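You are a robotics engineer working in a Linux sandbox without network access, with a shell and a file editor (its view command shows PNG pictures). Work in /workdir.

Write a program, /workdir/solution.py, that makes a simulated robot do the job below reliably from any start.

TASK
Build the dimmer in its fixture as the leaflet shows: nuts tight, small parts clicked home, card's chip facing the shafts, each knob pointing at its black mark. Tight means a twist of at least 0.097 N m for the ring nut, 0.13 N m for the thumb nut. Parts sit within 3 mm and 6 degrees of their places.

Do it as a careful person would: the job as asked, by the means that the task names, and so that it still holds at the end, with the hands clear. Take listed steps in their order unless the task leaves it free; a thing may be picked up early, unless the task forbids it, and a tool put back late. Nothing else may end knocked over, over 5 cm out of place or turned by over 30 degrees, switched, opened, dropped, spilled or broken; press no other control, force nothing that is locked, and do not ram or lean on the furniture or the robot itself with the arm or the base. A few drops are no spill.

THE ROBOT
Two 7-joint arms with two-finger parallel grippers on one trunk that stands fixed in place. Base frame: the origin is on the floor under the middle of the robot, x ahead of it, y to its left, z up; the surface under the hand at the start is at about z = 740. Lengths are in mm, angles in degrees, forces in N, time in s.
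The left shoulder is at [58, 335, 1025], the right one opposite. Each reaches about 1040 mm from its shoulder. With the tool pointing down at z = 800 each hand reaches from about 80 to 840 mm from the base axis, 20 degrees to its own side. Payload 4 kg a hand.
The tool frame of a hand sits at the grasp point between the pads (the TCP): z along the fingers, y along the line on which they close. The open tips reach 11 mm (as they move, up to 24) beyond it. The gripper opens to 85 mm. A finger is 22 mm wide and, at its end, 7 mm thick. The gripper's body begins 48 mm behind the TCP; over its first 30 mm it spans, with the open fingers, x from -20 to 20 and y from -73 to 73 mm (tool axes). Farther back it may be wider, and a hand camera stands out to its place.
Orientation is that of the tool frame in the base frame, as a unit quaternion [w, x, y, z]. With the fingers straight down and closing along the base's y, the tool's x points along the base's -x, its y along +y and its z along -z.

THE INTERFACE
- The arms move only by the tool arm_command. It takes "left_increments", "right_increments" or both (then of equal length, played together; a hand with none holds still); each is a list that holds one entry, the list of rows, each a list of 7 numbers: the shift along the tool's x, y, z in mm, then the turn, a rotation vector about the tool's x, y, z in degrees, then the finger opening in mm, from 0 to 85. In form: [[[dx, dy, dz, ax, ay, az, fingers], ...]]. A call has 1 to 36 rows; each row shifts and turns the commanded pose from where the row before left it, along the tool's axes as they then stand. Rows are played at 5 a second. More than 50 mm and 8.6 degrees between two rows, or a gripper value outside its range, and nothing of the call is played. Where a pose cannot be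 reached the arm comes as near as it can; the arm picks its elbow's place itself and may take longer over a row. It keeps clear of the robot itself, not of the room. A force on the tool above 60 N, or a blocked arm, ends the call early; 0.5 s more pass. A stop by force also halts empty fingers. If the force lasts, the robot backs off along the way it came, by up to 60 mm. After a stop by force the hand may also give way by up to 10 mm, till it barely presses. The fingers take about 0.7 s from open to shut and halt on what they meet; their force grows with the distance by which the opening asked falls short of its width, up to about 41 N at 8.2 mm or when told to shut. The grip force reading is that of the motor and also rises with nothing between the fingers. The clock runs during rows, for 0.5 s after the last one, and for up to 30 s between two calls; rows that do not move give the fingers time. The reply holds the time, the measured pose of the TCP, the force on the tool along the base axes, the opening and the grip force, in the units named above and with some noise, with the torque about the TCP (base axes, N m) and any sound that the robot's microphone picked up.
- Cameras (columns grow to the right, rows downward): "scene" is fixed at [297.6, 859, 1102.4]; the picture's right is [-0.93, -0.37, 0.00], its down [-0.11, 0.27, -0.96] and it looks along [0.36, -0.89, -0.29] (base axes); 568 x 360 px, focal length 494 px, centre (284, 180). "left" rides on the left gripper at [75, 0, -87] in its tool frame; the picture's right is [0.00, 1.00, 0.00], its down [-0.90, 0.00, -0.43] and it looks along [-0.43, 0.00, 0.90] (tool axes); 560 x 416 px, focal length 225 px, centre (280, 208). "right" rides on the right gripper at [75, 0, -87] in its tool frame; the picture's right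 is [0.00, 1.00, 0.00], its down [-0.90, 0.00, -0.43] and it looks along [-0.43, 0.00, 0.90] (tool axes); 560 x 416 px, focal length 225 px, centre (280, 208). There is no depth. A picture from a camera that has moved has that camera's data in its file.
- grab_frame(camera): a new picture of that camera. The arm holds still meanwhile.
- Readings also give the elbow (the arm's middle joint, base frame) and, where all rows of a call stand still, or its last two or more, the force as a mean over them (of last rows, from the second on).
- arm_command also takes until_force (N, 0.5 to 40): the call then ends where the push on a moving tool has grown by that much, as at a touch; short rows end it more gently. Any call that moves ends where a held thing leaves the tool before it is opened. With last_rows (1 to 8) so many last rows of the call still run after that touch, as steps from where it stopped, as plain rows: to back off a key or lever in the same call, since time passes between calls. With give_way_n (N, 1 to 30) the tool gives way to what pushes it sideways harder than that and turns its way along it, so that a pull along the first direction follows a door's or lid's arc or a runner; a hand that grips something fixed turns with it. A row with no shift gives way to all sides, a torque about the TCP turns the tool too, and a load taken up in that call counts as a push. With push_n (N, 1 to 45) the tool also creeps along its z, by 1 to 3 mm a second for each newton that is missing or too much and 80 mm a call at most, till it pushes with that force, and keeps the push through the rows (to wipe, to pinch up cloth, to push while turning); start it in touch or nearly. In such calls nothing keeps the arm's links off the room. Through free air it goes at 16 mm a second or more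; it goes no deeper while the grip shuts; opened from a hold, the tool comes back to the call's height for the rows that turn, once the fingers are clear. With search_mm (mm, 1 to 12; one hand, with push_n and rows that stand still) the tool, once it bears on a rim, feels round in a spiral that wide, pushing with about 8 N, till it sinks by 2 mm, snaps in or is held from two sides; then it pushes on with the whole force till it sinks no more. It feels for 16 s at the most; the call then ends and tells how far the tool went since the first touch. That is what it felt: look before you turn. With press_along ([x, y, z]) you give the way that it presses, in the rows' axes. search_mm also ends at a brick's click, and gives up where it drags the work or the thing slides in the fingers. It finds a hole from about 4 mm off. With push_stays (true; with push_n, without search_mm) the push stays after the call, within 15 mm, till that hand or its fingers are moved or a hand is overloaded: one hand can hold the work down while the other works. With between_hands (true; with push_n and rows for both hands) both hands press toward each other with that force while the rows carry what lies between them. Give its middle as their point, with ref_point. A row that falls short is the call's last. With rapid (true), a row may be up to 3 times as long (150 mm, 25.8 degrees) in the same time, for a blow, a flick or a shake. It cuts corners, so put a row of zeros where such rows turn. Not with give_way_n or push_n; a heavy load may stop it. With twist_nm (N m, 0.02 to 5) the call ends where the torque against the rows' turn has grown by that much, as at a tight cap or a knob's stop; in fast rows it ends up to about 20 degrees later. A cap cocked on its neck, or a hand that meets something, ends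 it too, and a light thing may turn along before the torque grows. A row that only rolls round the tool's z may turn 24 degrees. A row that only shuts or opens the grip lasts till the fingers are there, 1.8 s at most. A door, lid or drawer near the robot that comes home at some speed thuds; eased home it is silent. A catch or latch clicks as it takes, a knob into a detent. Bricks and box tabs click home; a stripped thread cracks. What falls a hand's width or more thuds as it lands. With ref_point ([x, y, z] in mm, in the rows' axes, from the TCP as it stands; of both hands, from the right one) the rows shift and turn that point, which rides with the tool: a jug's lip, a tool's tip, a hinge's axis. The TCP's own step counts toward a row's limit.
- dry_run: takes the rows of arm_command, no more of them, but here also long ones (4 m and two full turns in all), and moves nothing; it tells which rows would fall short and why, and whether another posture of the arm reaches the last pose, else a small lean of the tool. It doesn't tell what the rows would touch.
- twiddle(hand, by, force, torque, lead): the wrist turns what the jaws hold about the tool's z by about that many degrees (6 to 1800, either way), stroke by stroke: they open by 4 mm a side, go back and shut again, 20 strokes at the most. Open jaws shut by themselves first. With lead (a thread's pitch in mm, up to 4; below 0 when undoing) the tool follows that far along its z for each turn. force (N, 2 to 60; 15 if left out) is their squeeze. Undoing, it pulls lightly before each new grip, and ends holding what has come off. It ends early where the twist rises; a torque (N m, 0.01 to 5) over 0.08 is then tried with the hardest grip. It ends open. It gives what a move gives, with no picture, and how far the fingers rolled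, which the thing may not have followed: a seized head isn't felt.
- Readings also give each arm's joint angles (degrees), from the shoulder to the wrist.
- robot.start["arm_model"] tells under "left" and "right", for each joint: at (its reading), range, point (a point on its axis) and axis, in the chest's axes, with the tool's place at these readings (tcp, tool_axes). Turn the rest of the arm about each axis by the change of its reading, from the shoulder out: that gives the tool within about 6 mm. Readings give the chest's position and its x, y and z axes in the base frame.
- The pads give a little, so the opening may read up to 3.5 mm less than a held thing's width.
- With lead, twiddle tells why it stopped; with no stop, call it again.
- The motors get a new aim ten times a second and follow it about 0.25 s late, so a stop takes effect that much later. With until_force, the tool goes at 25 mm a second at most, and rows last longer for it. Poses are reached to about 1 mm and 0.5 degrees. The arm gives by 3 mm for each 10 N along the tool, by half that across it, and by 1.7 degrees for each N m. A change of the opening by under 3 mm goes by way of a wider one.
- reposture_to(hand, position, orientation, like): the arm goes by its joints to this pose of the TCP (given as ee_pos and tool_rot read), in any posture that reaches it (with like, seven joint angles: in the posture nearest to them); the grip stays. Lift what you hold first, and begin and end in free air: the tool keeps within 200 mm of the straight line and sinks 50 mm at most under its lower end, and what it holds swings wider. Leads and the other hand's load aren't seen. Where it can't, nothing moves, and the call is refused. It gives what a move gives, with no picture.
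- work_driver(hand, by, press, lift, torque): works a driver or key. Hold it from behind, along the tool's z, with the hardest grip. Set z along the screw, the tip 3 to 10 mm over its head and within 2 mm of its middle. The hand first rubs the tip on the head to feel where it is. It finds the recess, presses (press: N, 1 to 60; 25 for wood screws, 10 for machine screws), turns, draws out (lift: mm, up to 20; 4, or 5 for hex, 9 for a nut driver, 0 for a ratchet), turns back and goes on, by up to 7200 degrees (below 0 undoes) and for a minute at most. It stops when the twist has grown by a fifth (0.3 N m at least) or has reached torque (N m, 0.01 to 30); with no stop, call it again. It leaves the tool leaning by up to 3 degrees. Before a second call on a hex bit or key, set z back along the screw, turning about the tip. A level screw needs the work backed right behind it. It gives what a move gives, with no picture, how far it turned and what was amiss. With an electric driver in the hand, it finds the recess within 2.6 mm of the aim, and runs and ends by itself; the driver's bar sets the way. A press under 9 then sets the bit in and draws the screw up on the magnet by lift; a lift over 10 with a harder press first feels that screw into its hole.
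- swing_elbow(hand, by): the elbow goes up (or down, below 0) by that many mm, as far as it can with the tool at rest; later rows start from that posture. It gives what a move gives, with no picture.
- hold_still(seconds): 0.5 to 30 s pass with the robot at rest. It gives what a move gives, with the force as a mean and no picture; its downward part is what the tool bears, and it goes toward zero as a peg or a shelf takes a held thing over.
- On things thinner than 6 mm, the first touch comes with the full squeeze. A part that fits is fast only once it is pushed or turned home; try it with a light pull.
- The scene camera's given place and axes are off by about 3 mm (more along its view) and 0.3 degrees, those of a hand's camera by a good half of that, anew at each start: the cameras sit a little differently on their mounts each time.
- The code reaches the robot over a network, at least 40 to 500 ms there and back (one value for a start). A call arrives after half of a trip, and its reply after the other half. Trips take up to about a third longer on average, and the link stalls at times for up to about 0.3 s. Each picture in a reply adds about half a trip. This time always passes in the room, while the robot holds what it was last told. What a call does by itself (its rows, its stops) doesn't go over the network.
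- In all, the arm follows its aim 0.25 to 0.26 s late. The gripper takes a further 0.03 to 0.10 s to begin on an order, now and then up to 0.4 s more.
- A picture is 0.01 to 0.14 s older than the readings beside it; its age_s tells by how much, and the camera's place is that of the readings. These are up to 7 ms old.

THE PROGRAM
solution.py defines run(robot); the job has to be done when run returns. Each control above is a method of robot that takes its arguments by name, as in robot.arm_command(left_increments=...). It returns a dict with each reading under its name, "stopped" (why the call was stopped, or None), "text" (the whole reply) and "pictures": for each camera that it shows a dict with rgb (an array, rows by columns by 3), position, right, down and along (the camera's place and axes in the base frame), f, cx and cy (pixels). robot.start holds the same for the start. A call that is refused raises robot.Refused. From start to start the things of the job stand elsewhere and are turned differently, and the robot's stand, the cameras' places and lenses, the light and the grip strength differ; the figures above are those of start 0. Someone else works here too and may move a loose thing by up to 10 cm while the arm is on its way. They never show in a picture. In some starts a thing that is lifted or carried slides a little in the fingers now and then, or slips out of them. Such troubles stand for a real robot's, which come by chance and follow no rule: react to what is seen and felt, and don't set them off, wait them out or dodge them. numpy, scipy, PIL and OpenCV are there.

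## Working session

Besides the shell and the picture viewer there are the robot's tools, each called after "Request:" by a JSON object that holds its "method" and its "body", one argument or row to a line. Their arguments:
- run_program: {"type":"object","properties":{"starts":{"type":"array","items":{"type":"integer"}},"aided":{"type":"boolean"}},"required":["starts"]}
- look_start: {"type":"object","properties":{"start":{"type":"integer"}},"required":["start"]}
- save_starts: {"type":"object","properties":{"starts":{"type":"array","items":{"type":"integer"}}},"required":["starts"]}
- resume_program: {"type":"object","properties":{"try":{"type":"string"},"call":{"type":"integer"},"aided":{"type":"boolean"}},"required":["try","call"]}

Start 0 reads:
t: 0.0
left_ee_pos: [526.8, 242.2, 1015.7]
left_tool_rot: [0.0, 0.0, 1.0, 0.0]
left_force: [0.1, 0.6, -0.3]
left_wrist_torque: [0.02, 0.02, -0.03]
left_width: 85.2
left_grasp_force: 0.1
left_joint angles: [-16.7, 30.8, -45.3, 80.2, 21.9, 78.0, 150.9]
left_elbow: [261.2, 396.7, 1391.8]
right_ee_pos: [491.5, -232.1, 1045.8]
right_tool_rot: [0.001, 0.001, 1.0, 0.0]
right_force: [-0.2, -0.2, -0.5]
right_wrist_torque: [0.01, 0.01, 0.01]
right_width: 85.4
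right_grasp_force: 0.0
right_joint angles: [-26.3, 32.3, -66.2, 82.3, 29.5, 84.2, 140.5]
right_elbow: [253.3, -436.1, 1380.1]
chest position: [0.1, -0.0, 1024.8]
chest axes: [[1.0, -0.0002, 0.0], [0.0002, 1.0, 0.0], [0.0, 0.0, 1.0]]
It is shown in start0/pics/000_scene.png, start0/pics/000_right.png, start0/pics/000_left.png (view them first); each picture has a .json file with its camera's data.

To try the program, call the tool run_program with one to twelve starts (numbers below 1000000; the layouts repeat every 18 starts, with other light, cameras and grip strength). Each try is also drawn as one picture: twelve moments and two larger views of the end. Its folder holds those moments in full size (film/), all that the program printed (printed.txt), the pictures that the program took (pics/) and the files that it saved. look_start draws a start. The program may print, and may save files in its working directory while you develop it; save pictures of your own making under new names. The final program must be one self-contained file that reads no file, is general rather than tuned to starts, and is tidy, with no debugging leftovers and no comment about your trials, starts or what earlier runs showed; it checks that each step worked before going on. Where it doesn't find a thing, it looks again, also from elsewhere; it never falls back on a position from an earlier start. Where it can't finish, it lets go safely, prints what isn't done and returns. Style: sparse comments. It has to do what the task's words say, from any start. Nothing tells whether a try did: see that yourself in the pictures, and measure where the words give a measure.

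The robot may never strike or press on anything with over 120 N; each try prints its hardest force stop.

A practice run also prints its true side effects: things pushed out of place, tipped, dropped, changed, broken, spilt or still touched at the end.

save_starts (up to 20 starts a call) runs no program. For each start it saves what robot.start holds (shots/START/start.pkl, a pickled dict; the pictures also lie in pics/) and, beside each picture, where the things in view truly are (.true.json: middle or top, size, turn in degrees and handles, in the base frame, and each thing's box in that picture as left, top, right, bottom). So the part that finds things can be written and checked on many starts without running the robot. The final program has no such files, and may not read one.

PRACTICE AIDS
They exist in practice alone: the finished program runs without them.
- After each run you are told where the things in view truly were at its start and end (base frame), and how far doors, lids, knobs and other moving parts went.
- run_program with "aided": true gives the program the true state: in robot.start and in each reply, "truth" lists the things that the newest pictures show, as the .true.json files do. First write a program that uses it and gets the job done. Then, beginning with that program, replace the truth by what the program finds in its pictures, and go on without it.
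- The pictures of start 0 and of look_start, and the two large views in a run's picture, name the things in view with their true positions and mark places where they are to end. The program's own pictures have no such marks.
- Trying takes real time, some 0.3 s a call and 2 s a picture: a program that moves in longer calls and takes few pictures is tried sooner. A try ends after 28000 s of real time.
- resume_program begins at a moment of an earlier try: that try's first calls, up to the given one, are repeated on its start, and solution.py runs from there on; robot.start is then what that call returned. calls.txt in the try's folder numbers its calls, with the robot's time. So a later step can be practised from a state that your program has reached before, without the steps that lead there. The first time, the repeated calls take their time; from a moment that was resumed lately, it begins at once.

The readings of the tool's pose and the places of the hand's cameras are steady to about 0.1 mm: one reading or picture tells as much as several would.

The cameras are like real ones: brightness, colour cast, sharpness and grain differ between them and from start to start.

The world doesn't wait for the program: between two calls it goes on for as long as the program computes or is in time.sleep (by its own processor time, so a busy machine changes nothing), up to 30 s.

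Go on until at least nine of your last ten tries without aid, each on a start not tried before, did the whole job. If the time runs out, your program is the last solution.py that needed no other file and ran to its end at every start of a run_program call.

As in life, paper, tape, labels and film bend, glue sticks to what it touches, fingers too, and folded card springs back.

```bash
cd /workdir; ls -laR . | head -50; cat start0/pics/*.json; nproc; free -g
```

```text
.:
total 16
drwxr-xr-x  4 agent agent 4096 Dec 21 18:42 .
drwxr-xr-x 22 root  root  4096 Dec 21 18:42 ..
drwxr-xr-x  2 agent agent 4096 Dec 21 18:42 pics
drwxr-xr-x  3 agent agent 4096 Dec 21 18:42 start0

./pics:
total 8
drwxr-xr-x 2 agent agent 4096 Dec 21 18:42 .
drwxr-xr-x 4 agent agent 4096 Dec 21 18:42 ..

./start0:
total 12
drwxr-xr-x 3 agent agent 4096 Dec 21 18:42 .
drwxr-xr-x 4 agent agent 4096 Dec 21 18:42 ..
drwxr-xr-x 2 agent agent 4096 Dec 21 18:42 pics

./start0/pics:
total 924
drwxr-xr-x 2 agent agent   4096 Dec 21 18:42 .
drwxr-xr-x 3 agent agent   4096 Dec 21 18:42 ..
-rw-r--r-- 1 agent agent    189 Jan  1  1970 000_left.json
-rw-r--r-- 1 agent agent 313503 Jan  1  1970 000_left.png
-rw-r--r-- 1 agent agent    192 Jan  1  1970 000_right.json
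-rw-r--r-- 1 agent agent 315795 Jan  1  1970 000_right.png
-rw-r--r-- 1 agent agent    197 Jan  1  1970 000_scene.json
-rw-r--r-- 1 agent agent 290725 Jan  1  1970 000_scene.png
{"position": [451.4, 242.4, 1103.5], "right": [0.0006, 1.0, 0.0003], "down": [0.903, -0.0006, 0.4295], "along": [0.4295, -0.0, -0.903], "f": 224.9, "cx": 280.0, "cy": 208.0, "age_s": 0.024}{"position": [416.4, -231.6, 1133.4], "right": [0.0017, 1.0, 0.0009], "down": [0.9025, -0.002, 0.4307], "along": [0.4307, 0.0001, -0.9025], "f": 224.9, "cx": 280.0, "cy": 208.0, "age_s": 0.04}{"position": [297.6, 859.0, 1102.4], "right": [-0.9282, -0.3721, 0.0], "down": [-0.1063, 0.2651, -0.9584], "along": [0.3566, -0.8895, -0.2856], "f": 494.5, "cx": 284.0, "cy": 180.0, "age_s": 0.021}2
               total        used        free      shared  buff/cache   available
Mem:               3           0           3           0           0           3
Swap:              0           0           0
```

View /workdir/start0/pics/000_scene.png

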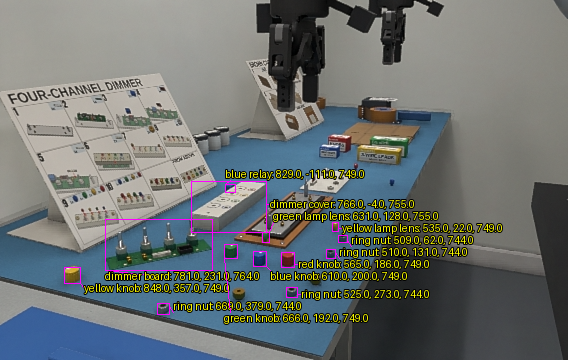

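View /workdir/start0/pics/000_right.png

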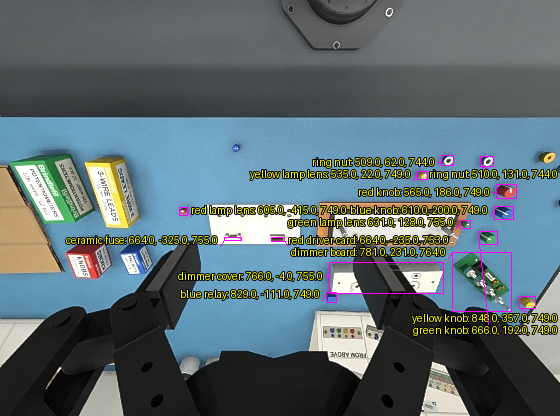

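View /workdir/start0/pics/000_left.png

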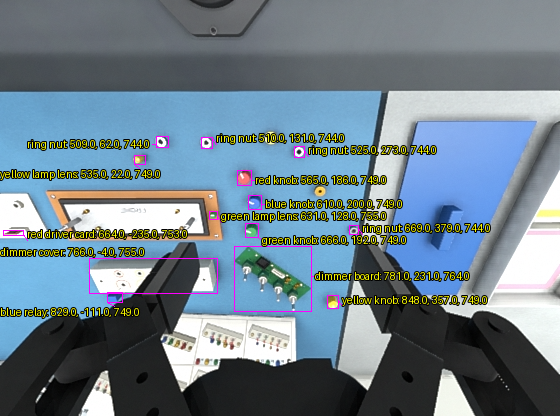

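Request:
{"method": "save_starts", "body": {
  "starts": [0,1,2,3,4,5,6,7,8,9,10,11,12,13,14,15,16,17]
}}

```text
shots/0: start.pkl, pics/000_scene.true.json, pics/000_right.true.json, pics/000_left.true.json
shots/1: start.pkl, pics/000_scene.true.json, pics/000_right.true.json, pics/000_left.true.json
shots/2: start.pkl, pics/000_scene.true.json, pics/000_right.true.json, pics/000_left.true.json
shots/3: start.pkl, pics/000_scene.true.json, pics/000_right.true.json, pics/000_left.true.json
shots/4: start.pkl, pics/000_scene.true.json, pics/000_right.true.json, pics/000_left.true.json
shots/5: start.pkl, pics/000_scene.true.json, pics/000_right.true.json, pics/000_left.true.json
shots/6: start.pkl, pics/000_scene.true.json, pics/000_right.true.json, pics/000_left.true.json
shots/7: start.pkl, pics/000_scene.true.json, pics/000_right.true.json, pics/000_left.true.json
shots/8: start.pkl, pics/000_scene.true.json, pics/000_right.true.json, pics/000_left.true.json
shots/9: start.pkl, pics/000_scene.true.json, pics/000_right.true.json, pics/000_left.true.json
shots/10: start.pkl, pics/000_scene.true.json, pics/000_right.true.json, pics/000_left.true.json
shots/11: start.pkl, pics/000_scene.true.json, pics/000_right.true.json, pics/000_left.true.json
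shots/12: start.pkl, pics/000_scene.true.json, pics/000_right.true.json, pics/000_left.true.json
shots/13: start.pkl, pics/000_scene.true.json, pics/000_right.true.json, pics/000_left.true.json
shots/14: start.pkl, pics/000_scene.true.json, pics/000_right.true.json, pics/000_left.true.json
shots/15: start.pkl, pics/000_scene.true.json, pics/000_right.true.json, pics/000_left.true.json
shots/16: start.pkl, pics/000_scene.true.json, pics/000_right.true.json, pics/000_left.true.json
shots/17: start.pkl, pics/000_scene.true.json, pics/000_right.true.json, pics/000_left.true.json
```

```bash
cd /workdir; ls -R shots | head -40; ls pics | head; python3 -c "
import sys,numpy,scipy,cv2,PIL;print(sys.version,numpy.__version__,scipy.__version__,cv2.__version__)"; pip list 2>/dev/null; which gcc g++ cc
```

```text
shots:
0
1
10
11
12
13
14
15
16
17
2
3
4
5
6
7
8
9

shots/0:
pics
start.pkl

shots/0/pics:
000_left.json
000_left.png
000_left.true.json
000_right.json
000_right.png
000_right.true.json
000_scene.json
000_scene.png
000_scene.true.json

shots/1:
pics
start.pkl

shots/1/pics:
3.13.15 (main, Aug  5 2026, 12:25:43) [GCC 15.3.0] 2.3.5 1.16.1 4.12.0which: no gcc in (/usr/local/sbin:/usr/local/bin:/usr/sbin:/usr/bin:/sbin:/bin)
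which: no g++ in (/usr/local/sbin:/usr/local/bin:/usr/sbin:/usr/bin:/sbin:/bin)
which: no cc in (/usr/local/sbin:/usr/local/bin:/usr/sbin:/usr/bin:/sbin:/bin)
```

```bash
cd /workdir; cat shots/0/pics/000_left.true.json; echo; python3 -c "
import pickle,numpy as np
d=pickle.load(open('shots/0/start.pkl','rb'))
for k,v in d.items():
    if k!='pictures': print(k,repr(v))
for k,v in d['pictures'].items(): print(k,{a:(b if a!='rgb' else b.shape) for a,b in v.items()})
"
```

```text
{"time_s": 0.0, "things": [{"name": "dimmer board", "centre": [781.0, 231.0, 764.0], "size": [170.0, 48.0, 49.0], "yaw": 49.0, "tilt": 0, "foot_top_z": [740.0, 789.0], "box": [234, 246, 311, 311]}, {"name": "dimmer cover", "centre": [766.0, -4.0, 755.0], "size": [226.0, 58.0, 30.0], "yaw": 91.0, "tilt": 0, "foot_top_z": [740.0, 770.0], "box": [89, 258, 217, 293]}, {"name": "blue relay", "centre": [829.0, -111.0, 749.0], "size": [19.0, 15.0, 18.0], "yaw": 87.0, "tilt": 0, "foot_top_z": [740.0, 758.0], "box": [107, 292, 122, 302]}, {"name": "red driver card", "centre": [664.0, -235.0, 753.0], "size": [24.0, 4.0, 19.0], "yaw": -90.0, "tilt": 0, "foot_top_z": [744.0, 763.0], "box": [3, 230, 23, 235]}, {"name": "ceramic fuse", "centre": [664.0, -325.0, 755.0], "size": [32.0, 6.0, 6.0], "yaw": -90.0, "tilt": 9, "foot_top_z": [752.0, 759.0]}, {"name": "ring nut", "centre": [669.0, 379.0, 744.0], "size": [15.0, 15.0, 9.0], "yaw": -116.0, "tilt": 0, "foot_top_z": [740.0, 749.0], "box": [349, 225, 358, 234]}, {"name": "red knob", "centre": [565.0, 186.0, 749.0], "size": [21.0, 21.0, 18.0], "yaw": -22.0, "tilt": 0, "foot_top_z": [740.0, 758.0], "box": [237, 170, 251, 185]}, {"name": "red lamp lens", "centre": [605.0, -415.0, 749.0], "size": [12.0, 12.0, 18.0], "yaw": -179.0, "tilt": 0, "foot_top_z": [740.0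, 758.0]}, {"name": "ring nut", "centre": [525.0, 273.0, 744.0], "size": [15.0, 15.0, 9.0], "yaw": -61.0, "tilt": 0, "foot_top_z": [740.0, 749.0], "box": [294, 146, 304, 157]}, {"name": "yellow knob", "centre": [848.0, 357.0, 749.0], "size": [21.0, 21.0, 18.0], "yaw": 140.0, "tilt": 0, "foot_top_z": [740.0, 758.0], "box": [327, 295, 338, 308]}, {"name": "yellow lamp lens", "centre": [535.0, 22.0, 749.0], "size": [12.0, 12.0, 18.0], "yaw": -60.0, "tilt": 0, "foot_top_z": [740.0, 758.0], "box": [134, 155, 145, 164]}, {"name": "ring nut", "centre": [510.0, 131.0, 744.0], "size": [15.0, 15.0, 9.0], "yaw": -62.0, "tilt": 0, "foot_top_z": [740.0, 749.0], "box": [201, 137, 212, 148]}, {"name": "green knob", "centre": [666.0, 192.0, 749.0], "size": [21.0, 21.0, 18.0], "yaw": 24.0, "tilt": 0, "foot_top_z": [740.0, 758.0], "box": [245, 223, 258, 237]}, {"name": "green lamp lens", "centre": [631.0, 128.0, 755.0], "size": [12.0, 12.0, 18.0], "yaw": 157.0, "tilt": 0, "foot_top_z": [746.0, 764.0], "box": [209, 211, 217, 219]}, {"name": "ring nut", "centre": [509.0, 62.0, 744.0], "size": [15.0, 15.0, 9.0], "yaw": -36.0, "tilt": 0, "foot_top_z": [740.0, 749.0], "box": [156, 136, 168, 147]}, {"name": "blue knob", "centre": [610.0, 200.0, 749.0], "size": [21.0, 21.0, 18.0], "yaw": 20.0, "tilt": 0, "foot_top_z": [740.0, 758.0], "box": [248, 195, 261, 209]}]}
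stopped None
text 't: 0.0\nleft_ee_pos: [526.8, 242.2, 1015.7]\nleft_tool_rot: [0.0, 0.0, 1.0, 0.0]\nleft_force: [0.1, 0.6, -0.3]\nleft_wrist_torque: [0.02, 0.02, -0.03]\nleft_width: 85.2\nleft_grasp_force: 0.1\nleft_joint angles: [-16.7, 30.8, -45.3, 80.2, 21.9, 78.0, 150.9]\nleft_elbow: [261.2, 396.7, 1391.8]\nright_ee_pos: [491.5, -232.1, 1045.8]\nright_tool_rot: [0.001, 0.001, 1.0, 0.0]\nright_force: [-0.2, -0.2, -0.5]\nright_wrist_torque: [0.01, 0.01, 0.01]\nright_width: 85.4\nright_grasp_force: 0.0\nright_joint angles: [-26.3, 32.3, -66.2, 82.3, 29.5, 84.2, 140.5]\nright_elbow: [253.3, -436.1, 1380.1]\nchest position: [0.1, -0.0, 1024.8]\nchest axes: [[1.0, -0.0002, 0.0], [0.0002, 1.0, 0.0], [0.0, 0.0, 1.0]]'
t 0.0
left_ee_pos [526.8, 242.2, 1015.7]
left_tool_rot [0.0, 0.0, 1.0, 0.0]
left_force [0.1, 0.6, -0.3]
left_wrist_torque [0.02, 0.02, -0.03]
left_width 85.2
left_grasp_force 0.1
left_joint angles [-16.7, 30.8, -45.3, 80.2, 21.9, 78.0, 150.9]
left_elbow [261.2, 396.7, 1391.8]
right_ee_pos [491.5, -232.1, 1045.8]
right_tool_rot [0.001, 0.001, 1.0, 0.0]
right_force [-0.2, -0.2, -0.5]
right_wrist_torque [0.01, 0.01, 0.01]
right_width 85.4
right_grasp_force 0.0
right_joint angles [-26.3, 32.3, -66.2, 82.3, 29.5, 84.2, 140.5]
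right_elbow [253.3, -436.1, 1380.1]
chest position [0.1, -0.0, 1024.8]
chest axes [[1.0, -0.0002, 0.0], [0.0002, 1.0, 0.0], [0.0, 0.0, 1.0]]
arm_model {'left': {'at': [-16.65, 30.82, -45.34, 80.16, 21.87, 77.97, 150.89], 'range': [[-175.0, 175.0], [-126.0, 126.0], [-175.0, 175.0], [2.0, 145.0], [-175.0, 175.0], [-117.0, 117.0], [-175.0, 175.0]], 'point': [[60.0, 330.0, -128.4], [58.5, 335.1, 0.0], [159.9, 372.2, 180.7], [260.7, 397.6, 363.6], [436.4, 293.0, 322.6], [526.8, 242.5, 300.5], [526.8, 242.3, 133.1]], 'axis': [[0.0, 0.0, -1.0], [-0.2866, 0.9581, 0.0], [0.4909, 0.1468, 0.8587], [0.3837, 0.8485, -0.3644], [0.8545, -0.4758, -0.2082], [0.4865, 0.8737, -0.0001], [0.0001, -0.0001, -1.0]], 'slides': [False, False, False, False, False, False, False], 'tcp': [526.8, 242.3, -9.0], 'tool_axes': [[-1.0, -0.0001, -0.0001], [-0.0001, 1.0, -0.0001], [0.0001, -0.0001, -1.0]]}, 'right': {'at': [-26.29, 32.29, -66.24, 82.28, 29.46, 84.2, 140.53], 'range': [[-175.0, 175.0], [-126.0, 126.0], [-175.0, 175.0], [2.0, 145.0], [-175.0, 175.0], [-117.0, 117.0], [-175.0, 175.0]], 'point': [[60.0, -330.0, -128.4], [57.6, -334.8, 0.0], [155.6, -390.3, 177.8], [253.0, -435.6, 358.8], [410.0, -299.4, 341.1], [491.3, -232.4, 330.6], [491.4, -232.2, 163.1]], 'axis': [[0.0, 0.0, 1.0], [0.443, 0.8965, 0.0], [-0.4789, 0.2366, -0.8454], [-0.5152, 0.704, 0.4889], [-0.7687, -0.6318, 0.0997], [-0.635, 0.7725, -0.0005], [-0.0014, -0.0005, 1.0]], 'slides': [False, False, False, False, False, False, False], 'tcp': [491.6, -232.1, 21.1], 'tool_axes': [[-1.0, 0.0009, -0.0014], [0.0009, 1.0, 0.0005], [0.0014, 0.0005, -1.0]]}}
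scene {'position': array([ 297.6,  859. , 1102.4]), 'right': array([-0.9282, -0.3721,  0.    ]), 'down': array([-0.1063,  0.2651, -0.9584]), 'along': array([ 0.3566, -0.8895, -0.2856]), 'f': 494.5, 'cx': 284.0, 'cy': 180.0, 'age_s': 0.021, 'rgb': (360, 568, 3)}
right {'position': array([ 416.4, -231.6, 1133.4]), 'right': array([1.7e-03, 1.0e+00, 9.0e-04]), 'down': array([ 0.9025, -0.002 ,  0.4307]), 'along': array([ 4.307e-01,  1.000e-04, -9.025e-01]), 'f': 224.9, 'cx': 280.0, 'cy': 208.0, 'age_s': 0.04, 'rgb': (416, 560, 3)}
left {'position': array([ 451.4,  242.4, 1103.5]), 'right': array([6.e-04, 1.e+00, 3.e-04]), 'down': array([ 9.030e-01, -6.000e-04,  4.295e-01]), 'along': array([ 0.4295, -0.    , -0.903 ]), 'f': 224.9, 'cx': 280.0, 'cy': 208.0, 'age_s': 0.024, 'rgb': (416, 560, 3)}
```

```bash
cd /workdir; mkdir -p v; python3 -c "
import cv2
for c in ['scene','left','right']:
    im=cv2.imread(f'shots/0/pics/000_{c}.png'); cv2.imwrite(f'v/{c}.png',cv2.resize(im,None,fx=3,fy=3,interpolation=cv2.INTER_CUBIC))
"
```

```text
(no output)
```

View /workdir/v/scene.png

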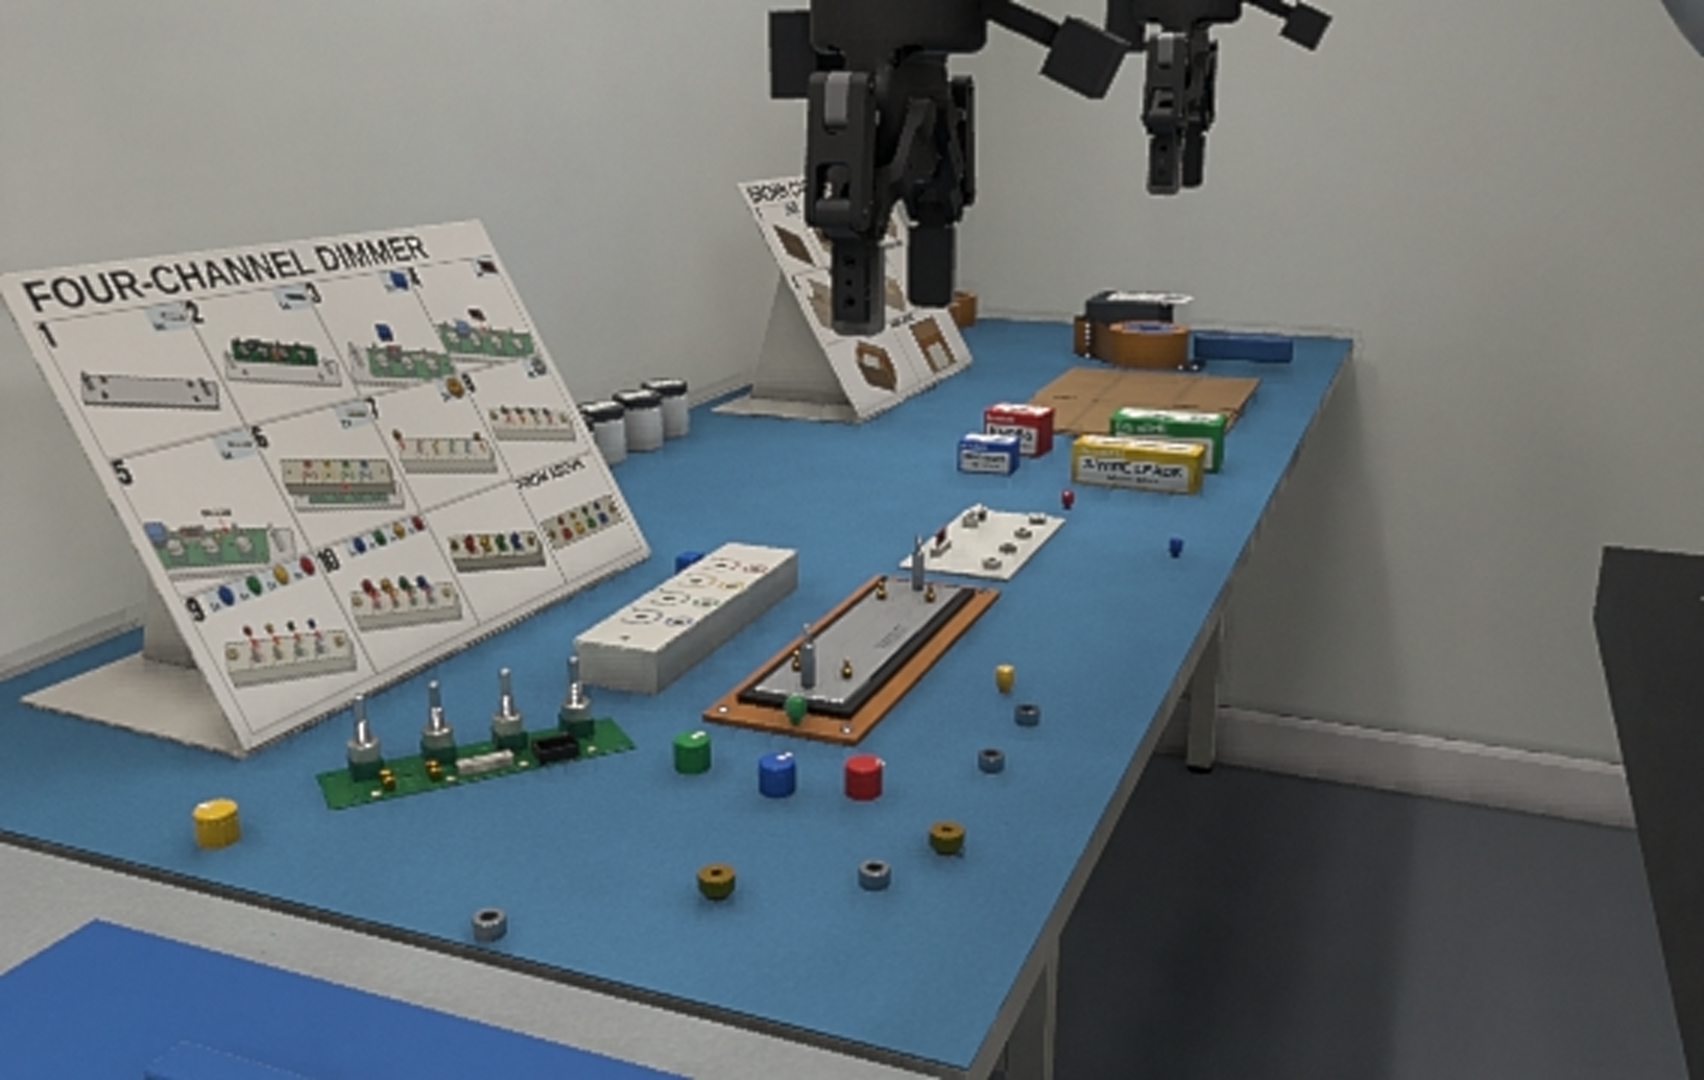

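View /workdir/v/left.png

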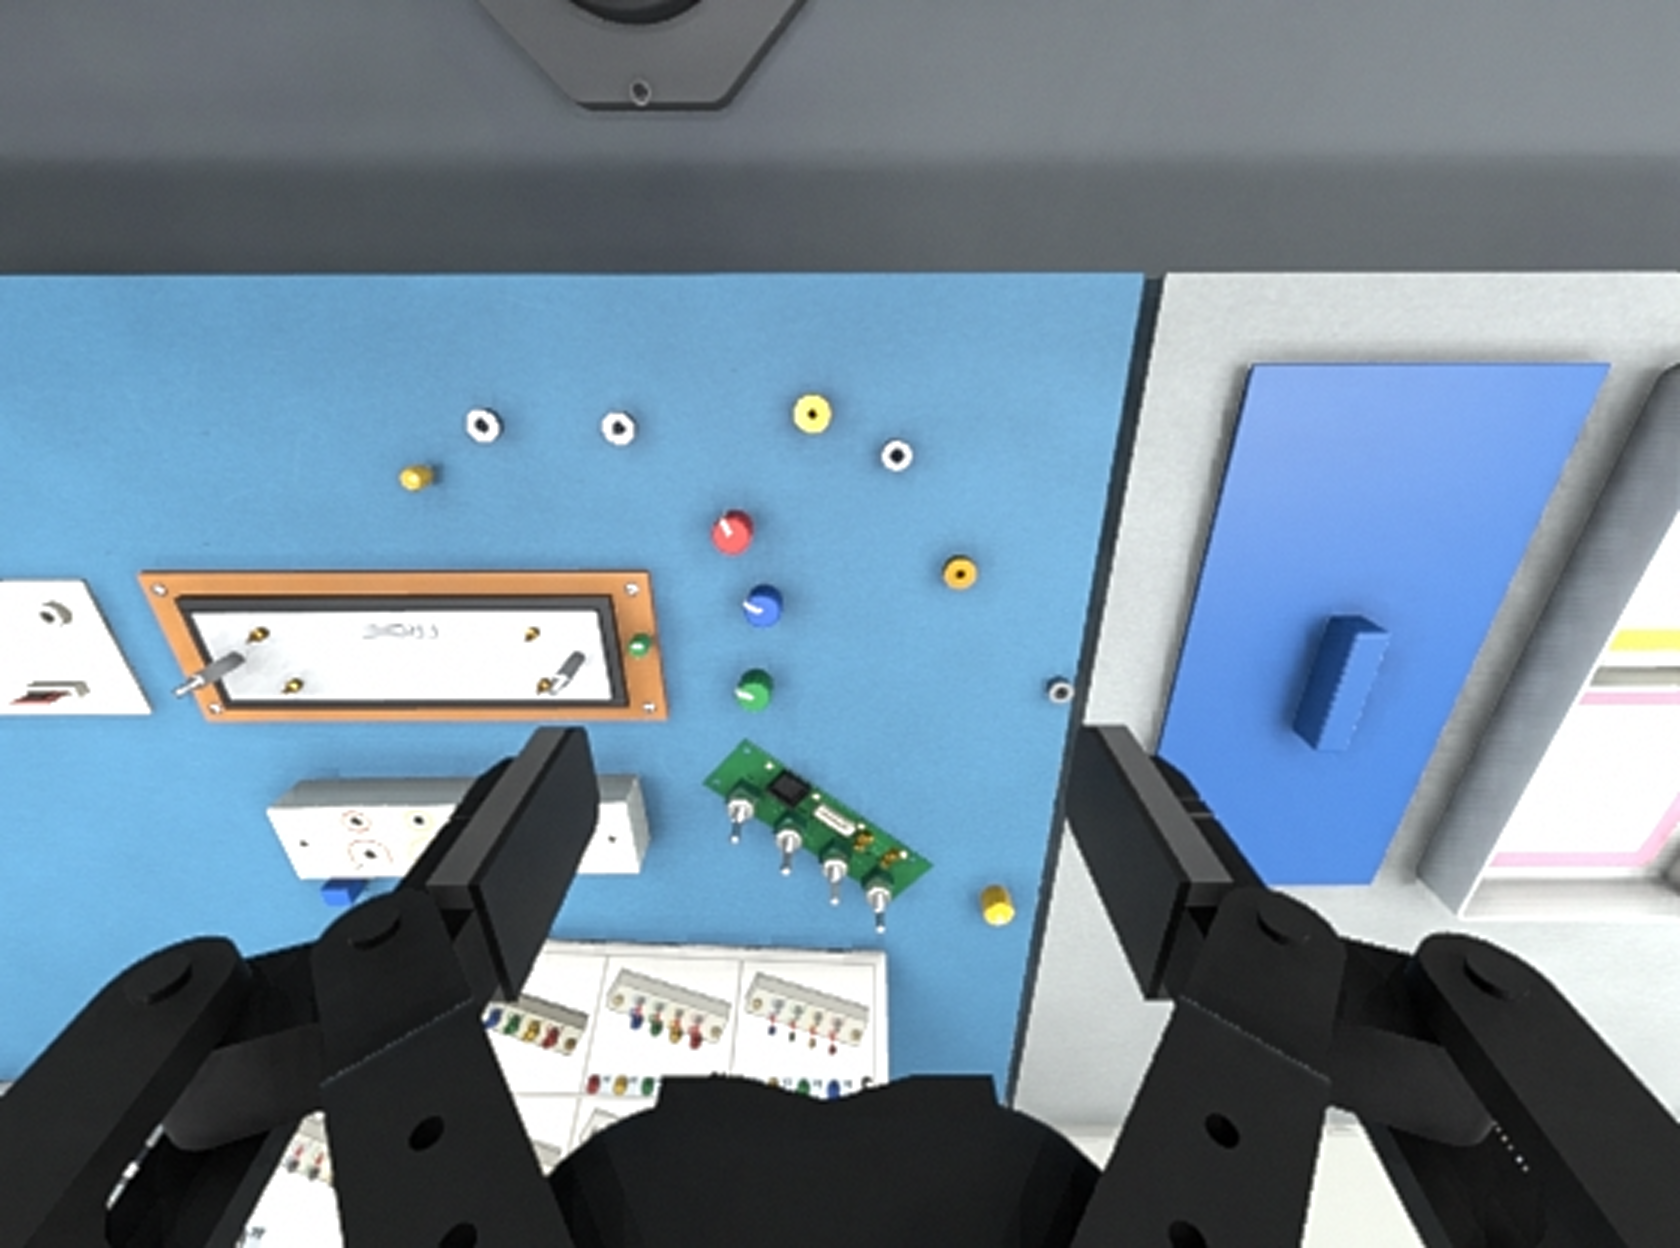

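View /workdir/v/right.png

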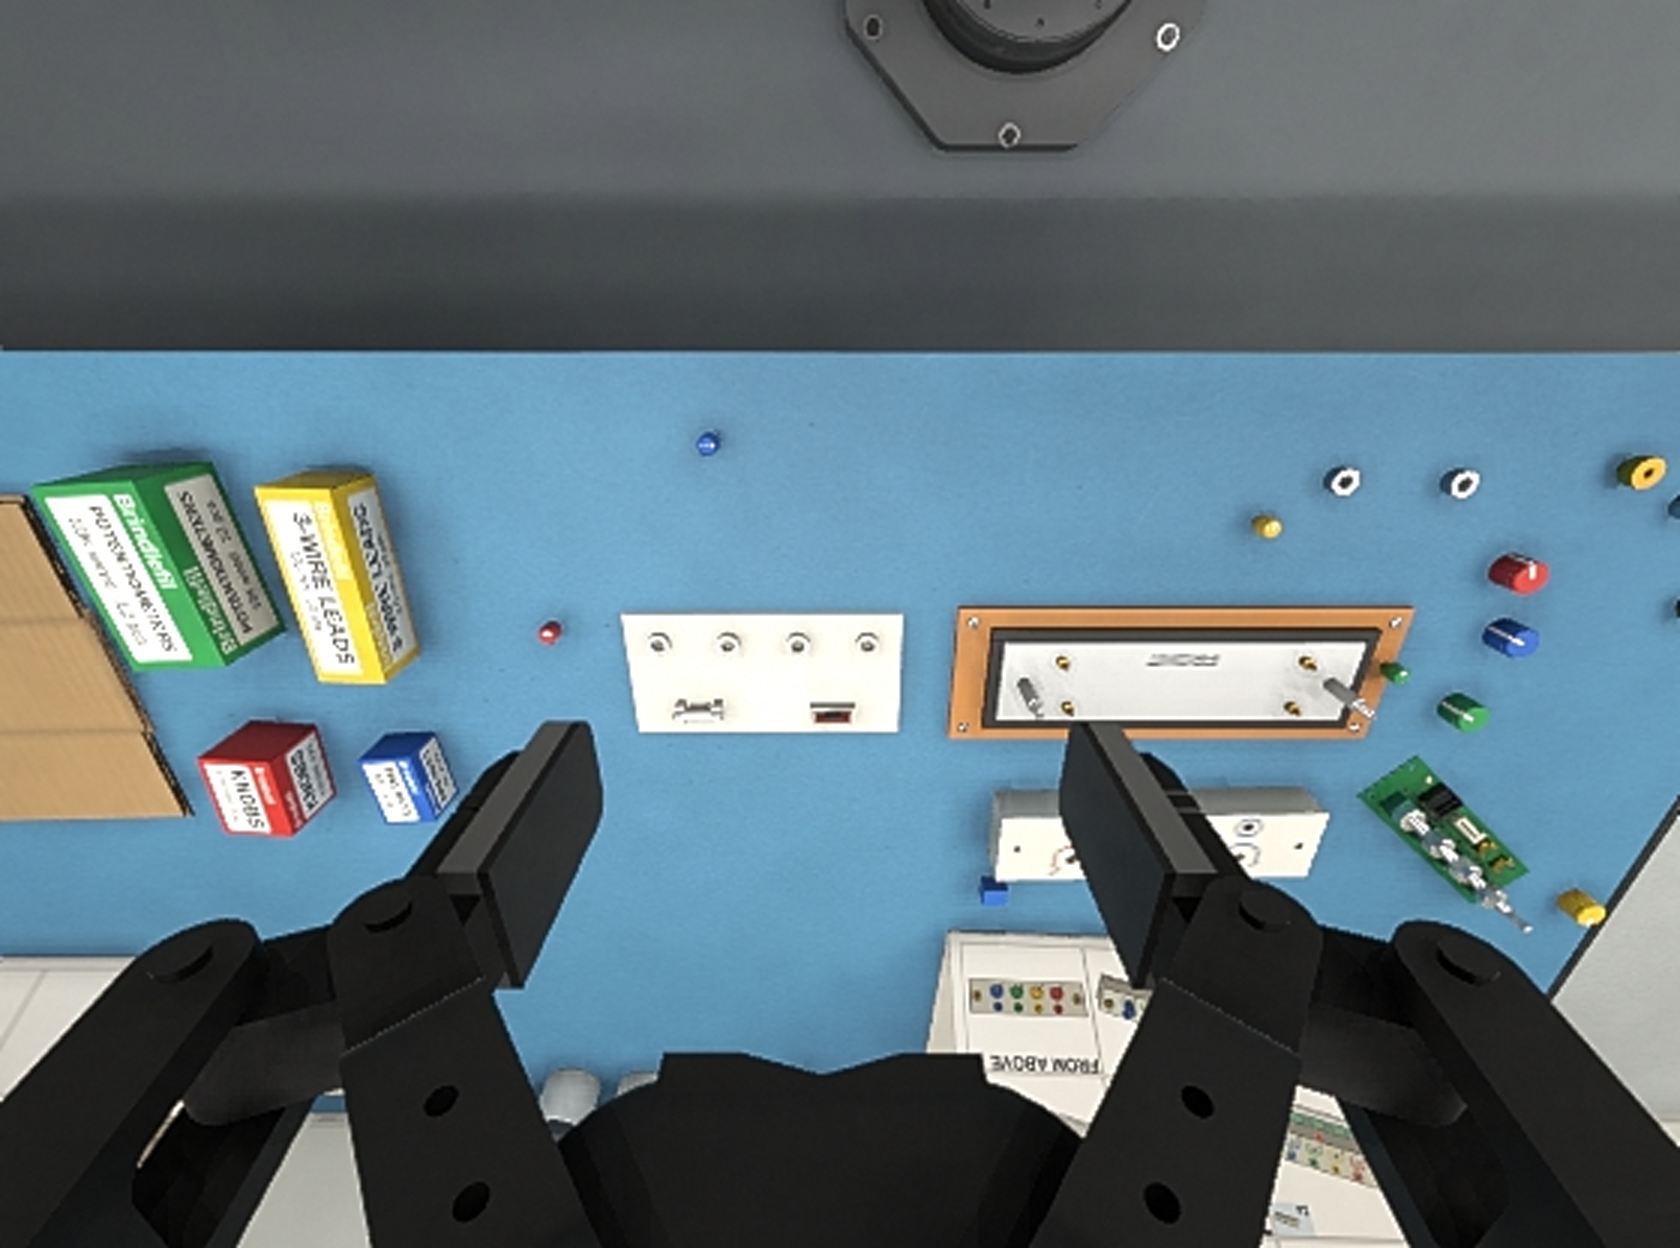

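```bash
cd /workdir; python3 -c "
import cv2,numpy as np
for k,rng in enumerate([range(0,6),range(6,12),range(12,18)]):
    rows=[]
    for s in rng:
        a=cv2.imread(f'shots/{s}/pics/000_scene.png'); b=cv2.imread(f'shots/{s}/pics/000_right.png')[:360]; c=cv2.imread(f'shots/{s}/pics/000_left.png')[:360]
        r=np.hstack([a,b,c]); cv2.putText(r,str(s),(5,25),0,1,(0,0,255),2); rows.append(r)
    cv2.imwrite(f'v/all{k}.png',np.vstack(rows))
"
python3 - <<'E'
import json,glob
for s in range(18):
    T={}
    for c in ['scene','left','right']:
        for t in json.load(open(f'/workdir/shots/{s}/pics/000_{c}.true.json'))['things']:
            T[(t['name'],tuple(t['centre']))]=t
    print(s,'; '.join(f"{k[0].replace('lamp lens','L').replace('dimmer ','').replace('knob','K').replace('ring nut','R')} {int(k[1][0])},{int(k[1][1])},{int(k[1][2])} {int(t['yaw'])}"+(f" T{t['tilt']}" if t['tilt'] else '') for k,t in sorted(T.items())))
E
```

```text
0 blue K 610,200,749 20; blue relay 829,-111,749 87; ceramic fuse 664,-325,755 -90 T9; board 781,231,764 49; cover 766,-4,755 91; green K 666,192,749 24; green L 631,128,755 157; red driver card 664,-235,753 -90; red K 565,186,749 -22; red L 605,-415,749 -179; R 509,62,744 -36; R 510,131,744 -62; R 525,273,744 -61; R 669,379,744 -116; yellow K 848,357,749 140; yellow L 535,22,749 -60
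1 blue K 671,290,749 -105; blue relay 801,-315,749 -5; ceramic fuse 665,-325,755 -90 T9; board 786,139,764 6; cover 784,-100,755 54; green K 676,218,749 32; green L 488,59,749 145; red driver card 664,-235,753 -90; red K 747,209,749 -99; red L 531,-22,749 157; R 486,202,744 -97; R 597,194,744 -171; R 627,239,744 -142; R 634,344,744 133; yellow K 604,303,749 -22; yellow L 519,40,749 -8
2 blue K 575,199,749 -164; blue relay 469,78,749 60; ceramic fuse 664,-375,755 -90 T9; board 721,240,764 -69; cover 770,-68,755 -72; green K 726,87,749 167; green L 520,-142,749 -105; red driver card 664,-285,753 -90; red K 521,168,749 63; red L 879,-299,749 102; R 507,103,744 -82; R 550,113,744 -87; R 556,279,744 -37; R 584,119,744 -164; yellow K 614,311,749 148; yellow L 775,-315,749 -156
3 blue K 643,268,749 -96; blue relay 647,-53,749 161; ceramic fuse 764,-325,755 -90 T9; board 879,247,764 -35; cover 898,-93,755 -73; green K 666,4,749 134; green L 634,76,749 168; red driver card 764,-235,753 -90; red K 671,180,749 99; red L 598,-399,749 0; R 584,109,744 -89; R 682,231,744 -88; R 710,344,744 -112; R 726,282,744 6; yellow K 784,346,749 -24; yellow L 578,-343,749 -117
4 blue K 714,265,749 -108; blue relay 583,-134,749 86; ceramic fuse 714,-325,755 -90 T9; board 850,329,764 -124; cover 803,-161,755 -80; green K 736,185,749 19; green L 582,-50,749 -16; red driver card 714,-235,753 -90; red K 812,159,749 -128; red L 621,-190,749 -50; R 529,114,744 22; R 557,222,744 101; R 562,273,744 34; R 689,222,744 -75; yellow K 690,338,749 -156; yellow L 605,24,749 74
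5 blue K 627,182,749 -86; blue relay 560,-76,749 85; ceramic fuse 715,-325,755 -90 T9; board 832,239,764 86; cover 825,18,755 -122; green K 587,94,749 135; green L 626,74,749 -8; red driver card 714,-235,753 -90; red K 724,232,749 -160; red L 611,-47,749 84; R 521,109,744 -157; R 569,338,744 -82; R 588,42,744 46; R 635,336,744 156; yellow K 687,335,749 -168; yellow L 874,-147,749 -44
6 blue K 739,133,749 1; blue L 610,-316,749 -144; blue relay 612,-238,749 59; board 839,82,764 -57; cover 816,-150,755 83; green K 691,143,749 -154; green L 571,-285,749 45; red driver card 714,-285,753 -90; red K 616,182,749 -56; red L 575,-80,749 165; R 537,151,744 -79; R 586,14,744 160; R 725,250,744 -123; R 732,211,744 -115; thumb nut 556,274,746 14; yellow K 761,303,749 142
7 blue K 779,290,749 -128; blue L 556,-202,749 -134; blue relay 553,-69,749 37; ceramic fuse 664,-275,755 -90 T9; board 811,154,764 -46; cover 772,-162,755 -89; green K 675,219,749 -70; green L 492,-186,749 -179; red driver card 664,-185,753 -90; red K 676,282,749 -54; red L 530,-252,749 -13; R 474,223,744 -116; R 575,228,744 119; R 592,300,744 -56; R 608,364,744 42; yellow K 751,361,749 32
8 blue K 743,363,749 -131; blue relay 488,36,749 67; ceramic fuse 664,-275,755 -90 T9; board 822,297,764 -100; cover 797,49,755 -86; green K 724,155,749 -167; green L 498,-61,749 91; red driver card 664,-185,753 -90; red K 723,274,749 113; red L 545,-107,749 -14; R 492,124,744 -142; R 505,317,744 -129; R 580,255,744 -78; R 653,254,744 -101; yellow K 677,384,749 -26; yellow L 563,2,749 30
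9 blue K 498,252,749 -107; blue relay 427,-27,749 80; ceramic fuse 614,-325,755 -90 T9; board 784,286,764 37; cover 756,56,755 -72; green K 560,162,749 -154; green L 460,6,749 -56; red driver card 614,-235,753 -90; red K 622,185,749 19; red L 575,-322,753 65; R 482,321,744 43; R 512,145,744 -34; R 538,208,744 -118; R 556,302,744 -167; yellow K 664,329,749 -83; yellow L 673,-159,749 107
10 blue K 669,245,749 -74; blue relay 534,-299,749 -127; ceramic fuse 664,-375,755 -90 T9; board 773,160,764 53; cover 778,-176,755 87; green K 675,156,749 10; green L 511,-10,749 96; red driver card 664,-285,753 -90; red K 601,122,749 -62; red L 512,-366,749 10; R 474,80,744 -35; R 479,229,744 109; R 532,121,744 -86; R 553,5,744 -43; yellow K 569,192,749 -135; yellow L 494,-115,749 -93
11 blue K 625,282,749 105; blue relay 843,-165,749 -30; ceramic fuse 714,-275,755 -90 T9; board 829,248,764 -81; cover 836,18,755 -99; green K 753,242,749 51; green L 570,169,749 86; red driver card 714,-185,753 -90; red K 657,236,749 -36; red L 896,-202,749 64; R 543,272,744 62; R 560,135,744 -121; R 573,201,744 20; R 632,396,744 105; yellow K 742,293,749 -49; yellow L 543,-78,749 -89
12 blue K 641,338,749 -132; blue relay 466,-266,749 -36; ceramic fuse 614,-275,755 -90 T9; board 742,259,764 -90; cover 725,-58,755 -105; green K 751,117,749 -156; green L 516,121,749 127; red driver card 614,-185,753 -90; red K 656,254,749 162; red L 519,-282,749 134; R 445,123,744 101; R 568,325,744 -76; R 594,382,744 -144; R 597,274,744 -61; yellow K 731,398,749 144; yellow L 673,-232,749 -4
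13 blue K 435,311,749 10; blue relay 454,-257,749 120; ceramic fuse 564,-275,755 -90 T9; board 825,303,764 75; cover 647,79,755 99; green K 621,223,749 91; green L 449,-78,749 -12; red driver card 564,-185,753 -90; red K 639,276,749 -175; red L 515,-253,753 116; R 404,72,744 65; R 462,203,744 70; R 563,286,744 127; R 616,349,744 -126; yellow K 679,330,749 166; yellow L 419,-350,749 -62
14 blue K 679,327,749 -89; blue relay 569,-181,749 141; ceramic fuse 664,-275,755 -90 T9; board 824,348,764 170; cover 744,88,755 103; green K 670,277,749 25; green L 625,-303,753 119 T4; red driver card 664,-185,753 -90; red K 772,258,749 -95; red L 489,4,749 147; R 538,333,744 -100; R 543,187,744 -44; R 576,304,744 -173; R 608,228,744 -105; yellow K 736,427,749 73; yellow L 775,-97,749 -116
15 blue K 596,180,749 -127; blue relay 445,-128,749 -39; ceramic fuse 614,-425,755 -90 T9; board 750,64,764 67; cover 726,-211,755 113; green K 588,60,749 -35; green L 432,-431,749 105; red driver card 614,-335,753 -90; red K 588,115,749 -88; red L 433,-193,749 -100; R 420,89,744 114; R 511,87,744 43; R 589,249,744 -53; R 658,194,744 -43; yellow K 544,178,749 141; yellow L 468,-90,749 151
16 blue K 583,196,749 -95; blue relay 722,-247,749 88; ceramic fuse 614,-375,755 -90 T9; board 721,233,764 -104; cover 727,-65,755 -92; green K 585,149,749 12; green L 538,-469,749 16; red driver card 614,-285,753 -90; red K 631,145,749 165; red L 456,-276,749 -93; R 430,122,744 71; R 457,308,744 177; R 499,41,744 0; R 603,275,744 48; yellow K 559,265,749 -1; yellow L 763,-232,749 -16
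17 blue K 562,363,749 18; blue L 737,-156,749 69; blue relay 498,-79,749 27; ceramic fuse 665,-275,755 -90 T9; board 519,44,764 -80; cover 732,90,755 87; green K 711,241,749 130; red driver card 664,-185,753 -90; red K 686,304,749 -63; red L 820,-159,749 24; R 512,258,744 -117; R 535,166,744 -105; R 583,401,744 74; R 595,315,744 136; yellow K 758,390,749 -76; yellow L 817,-275,749 29
```

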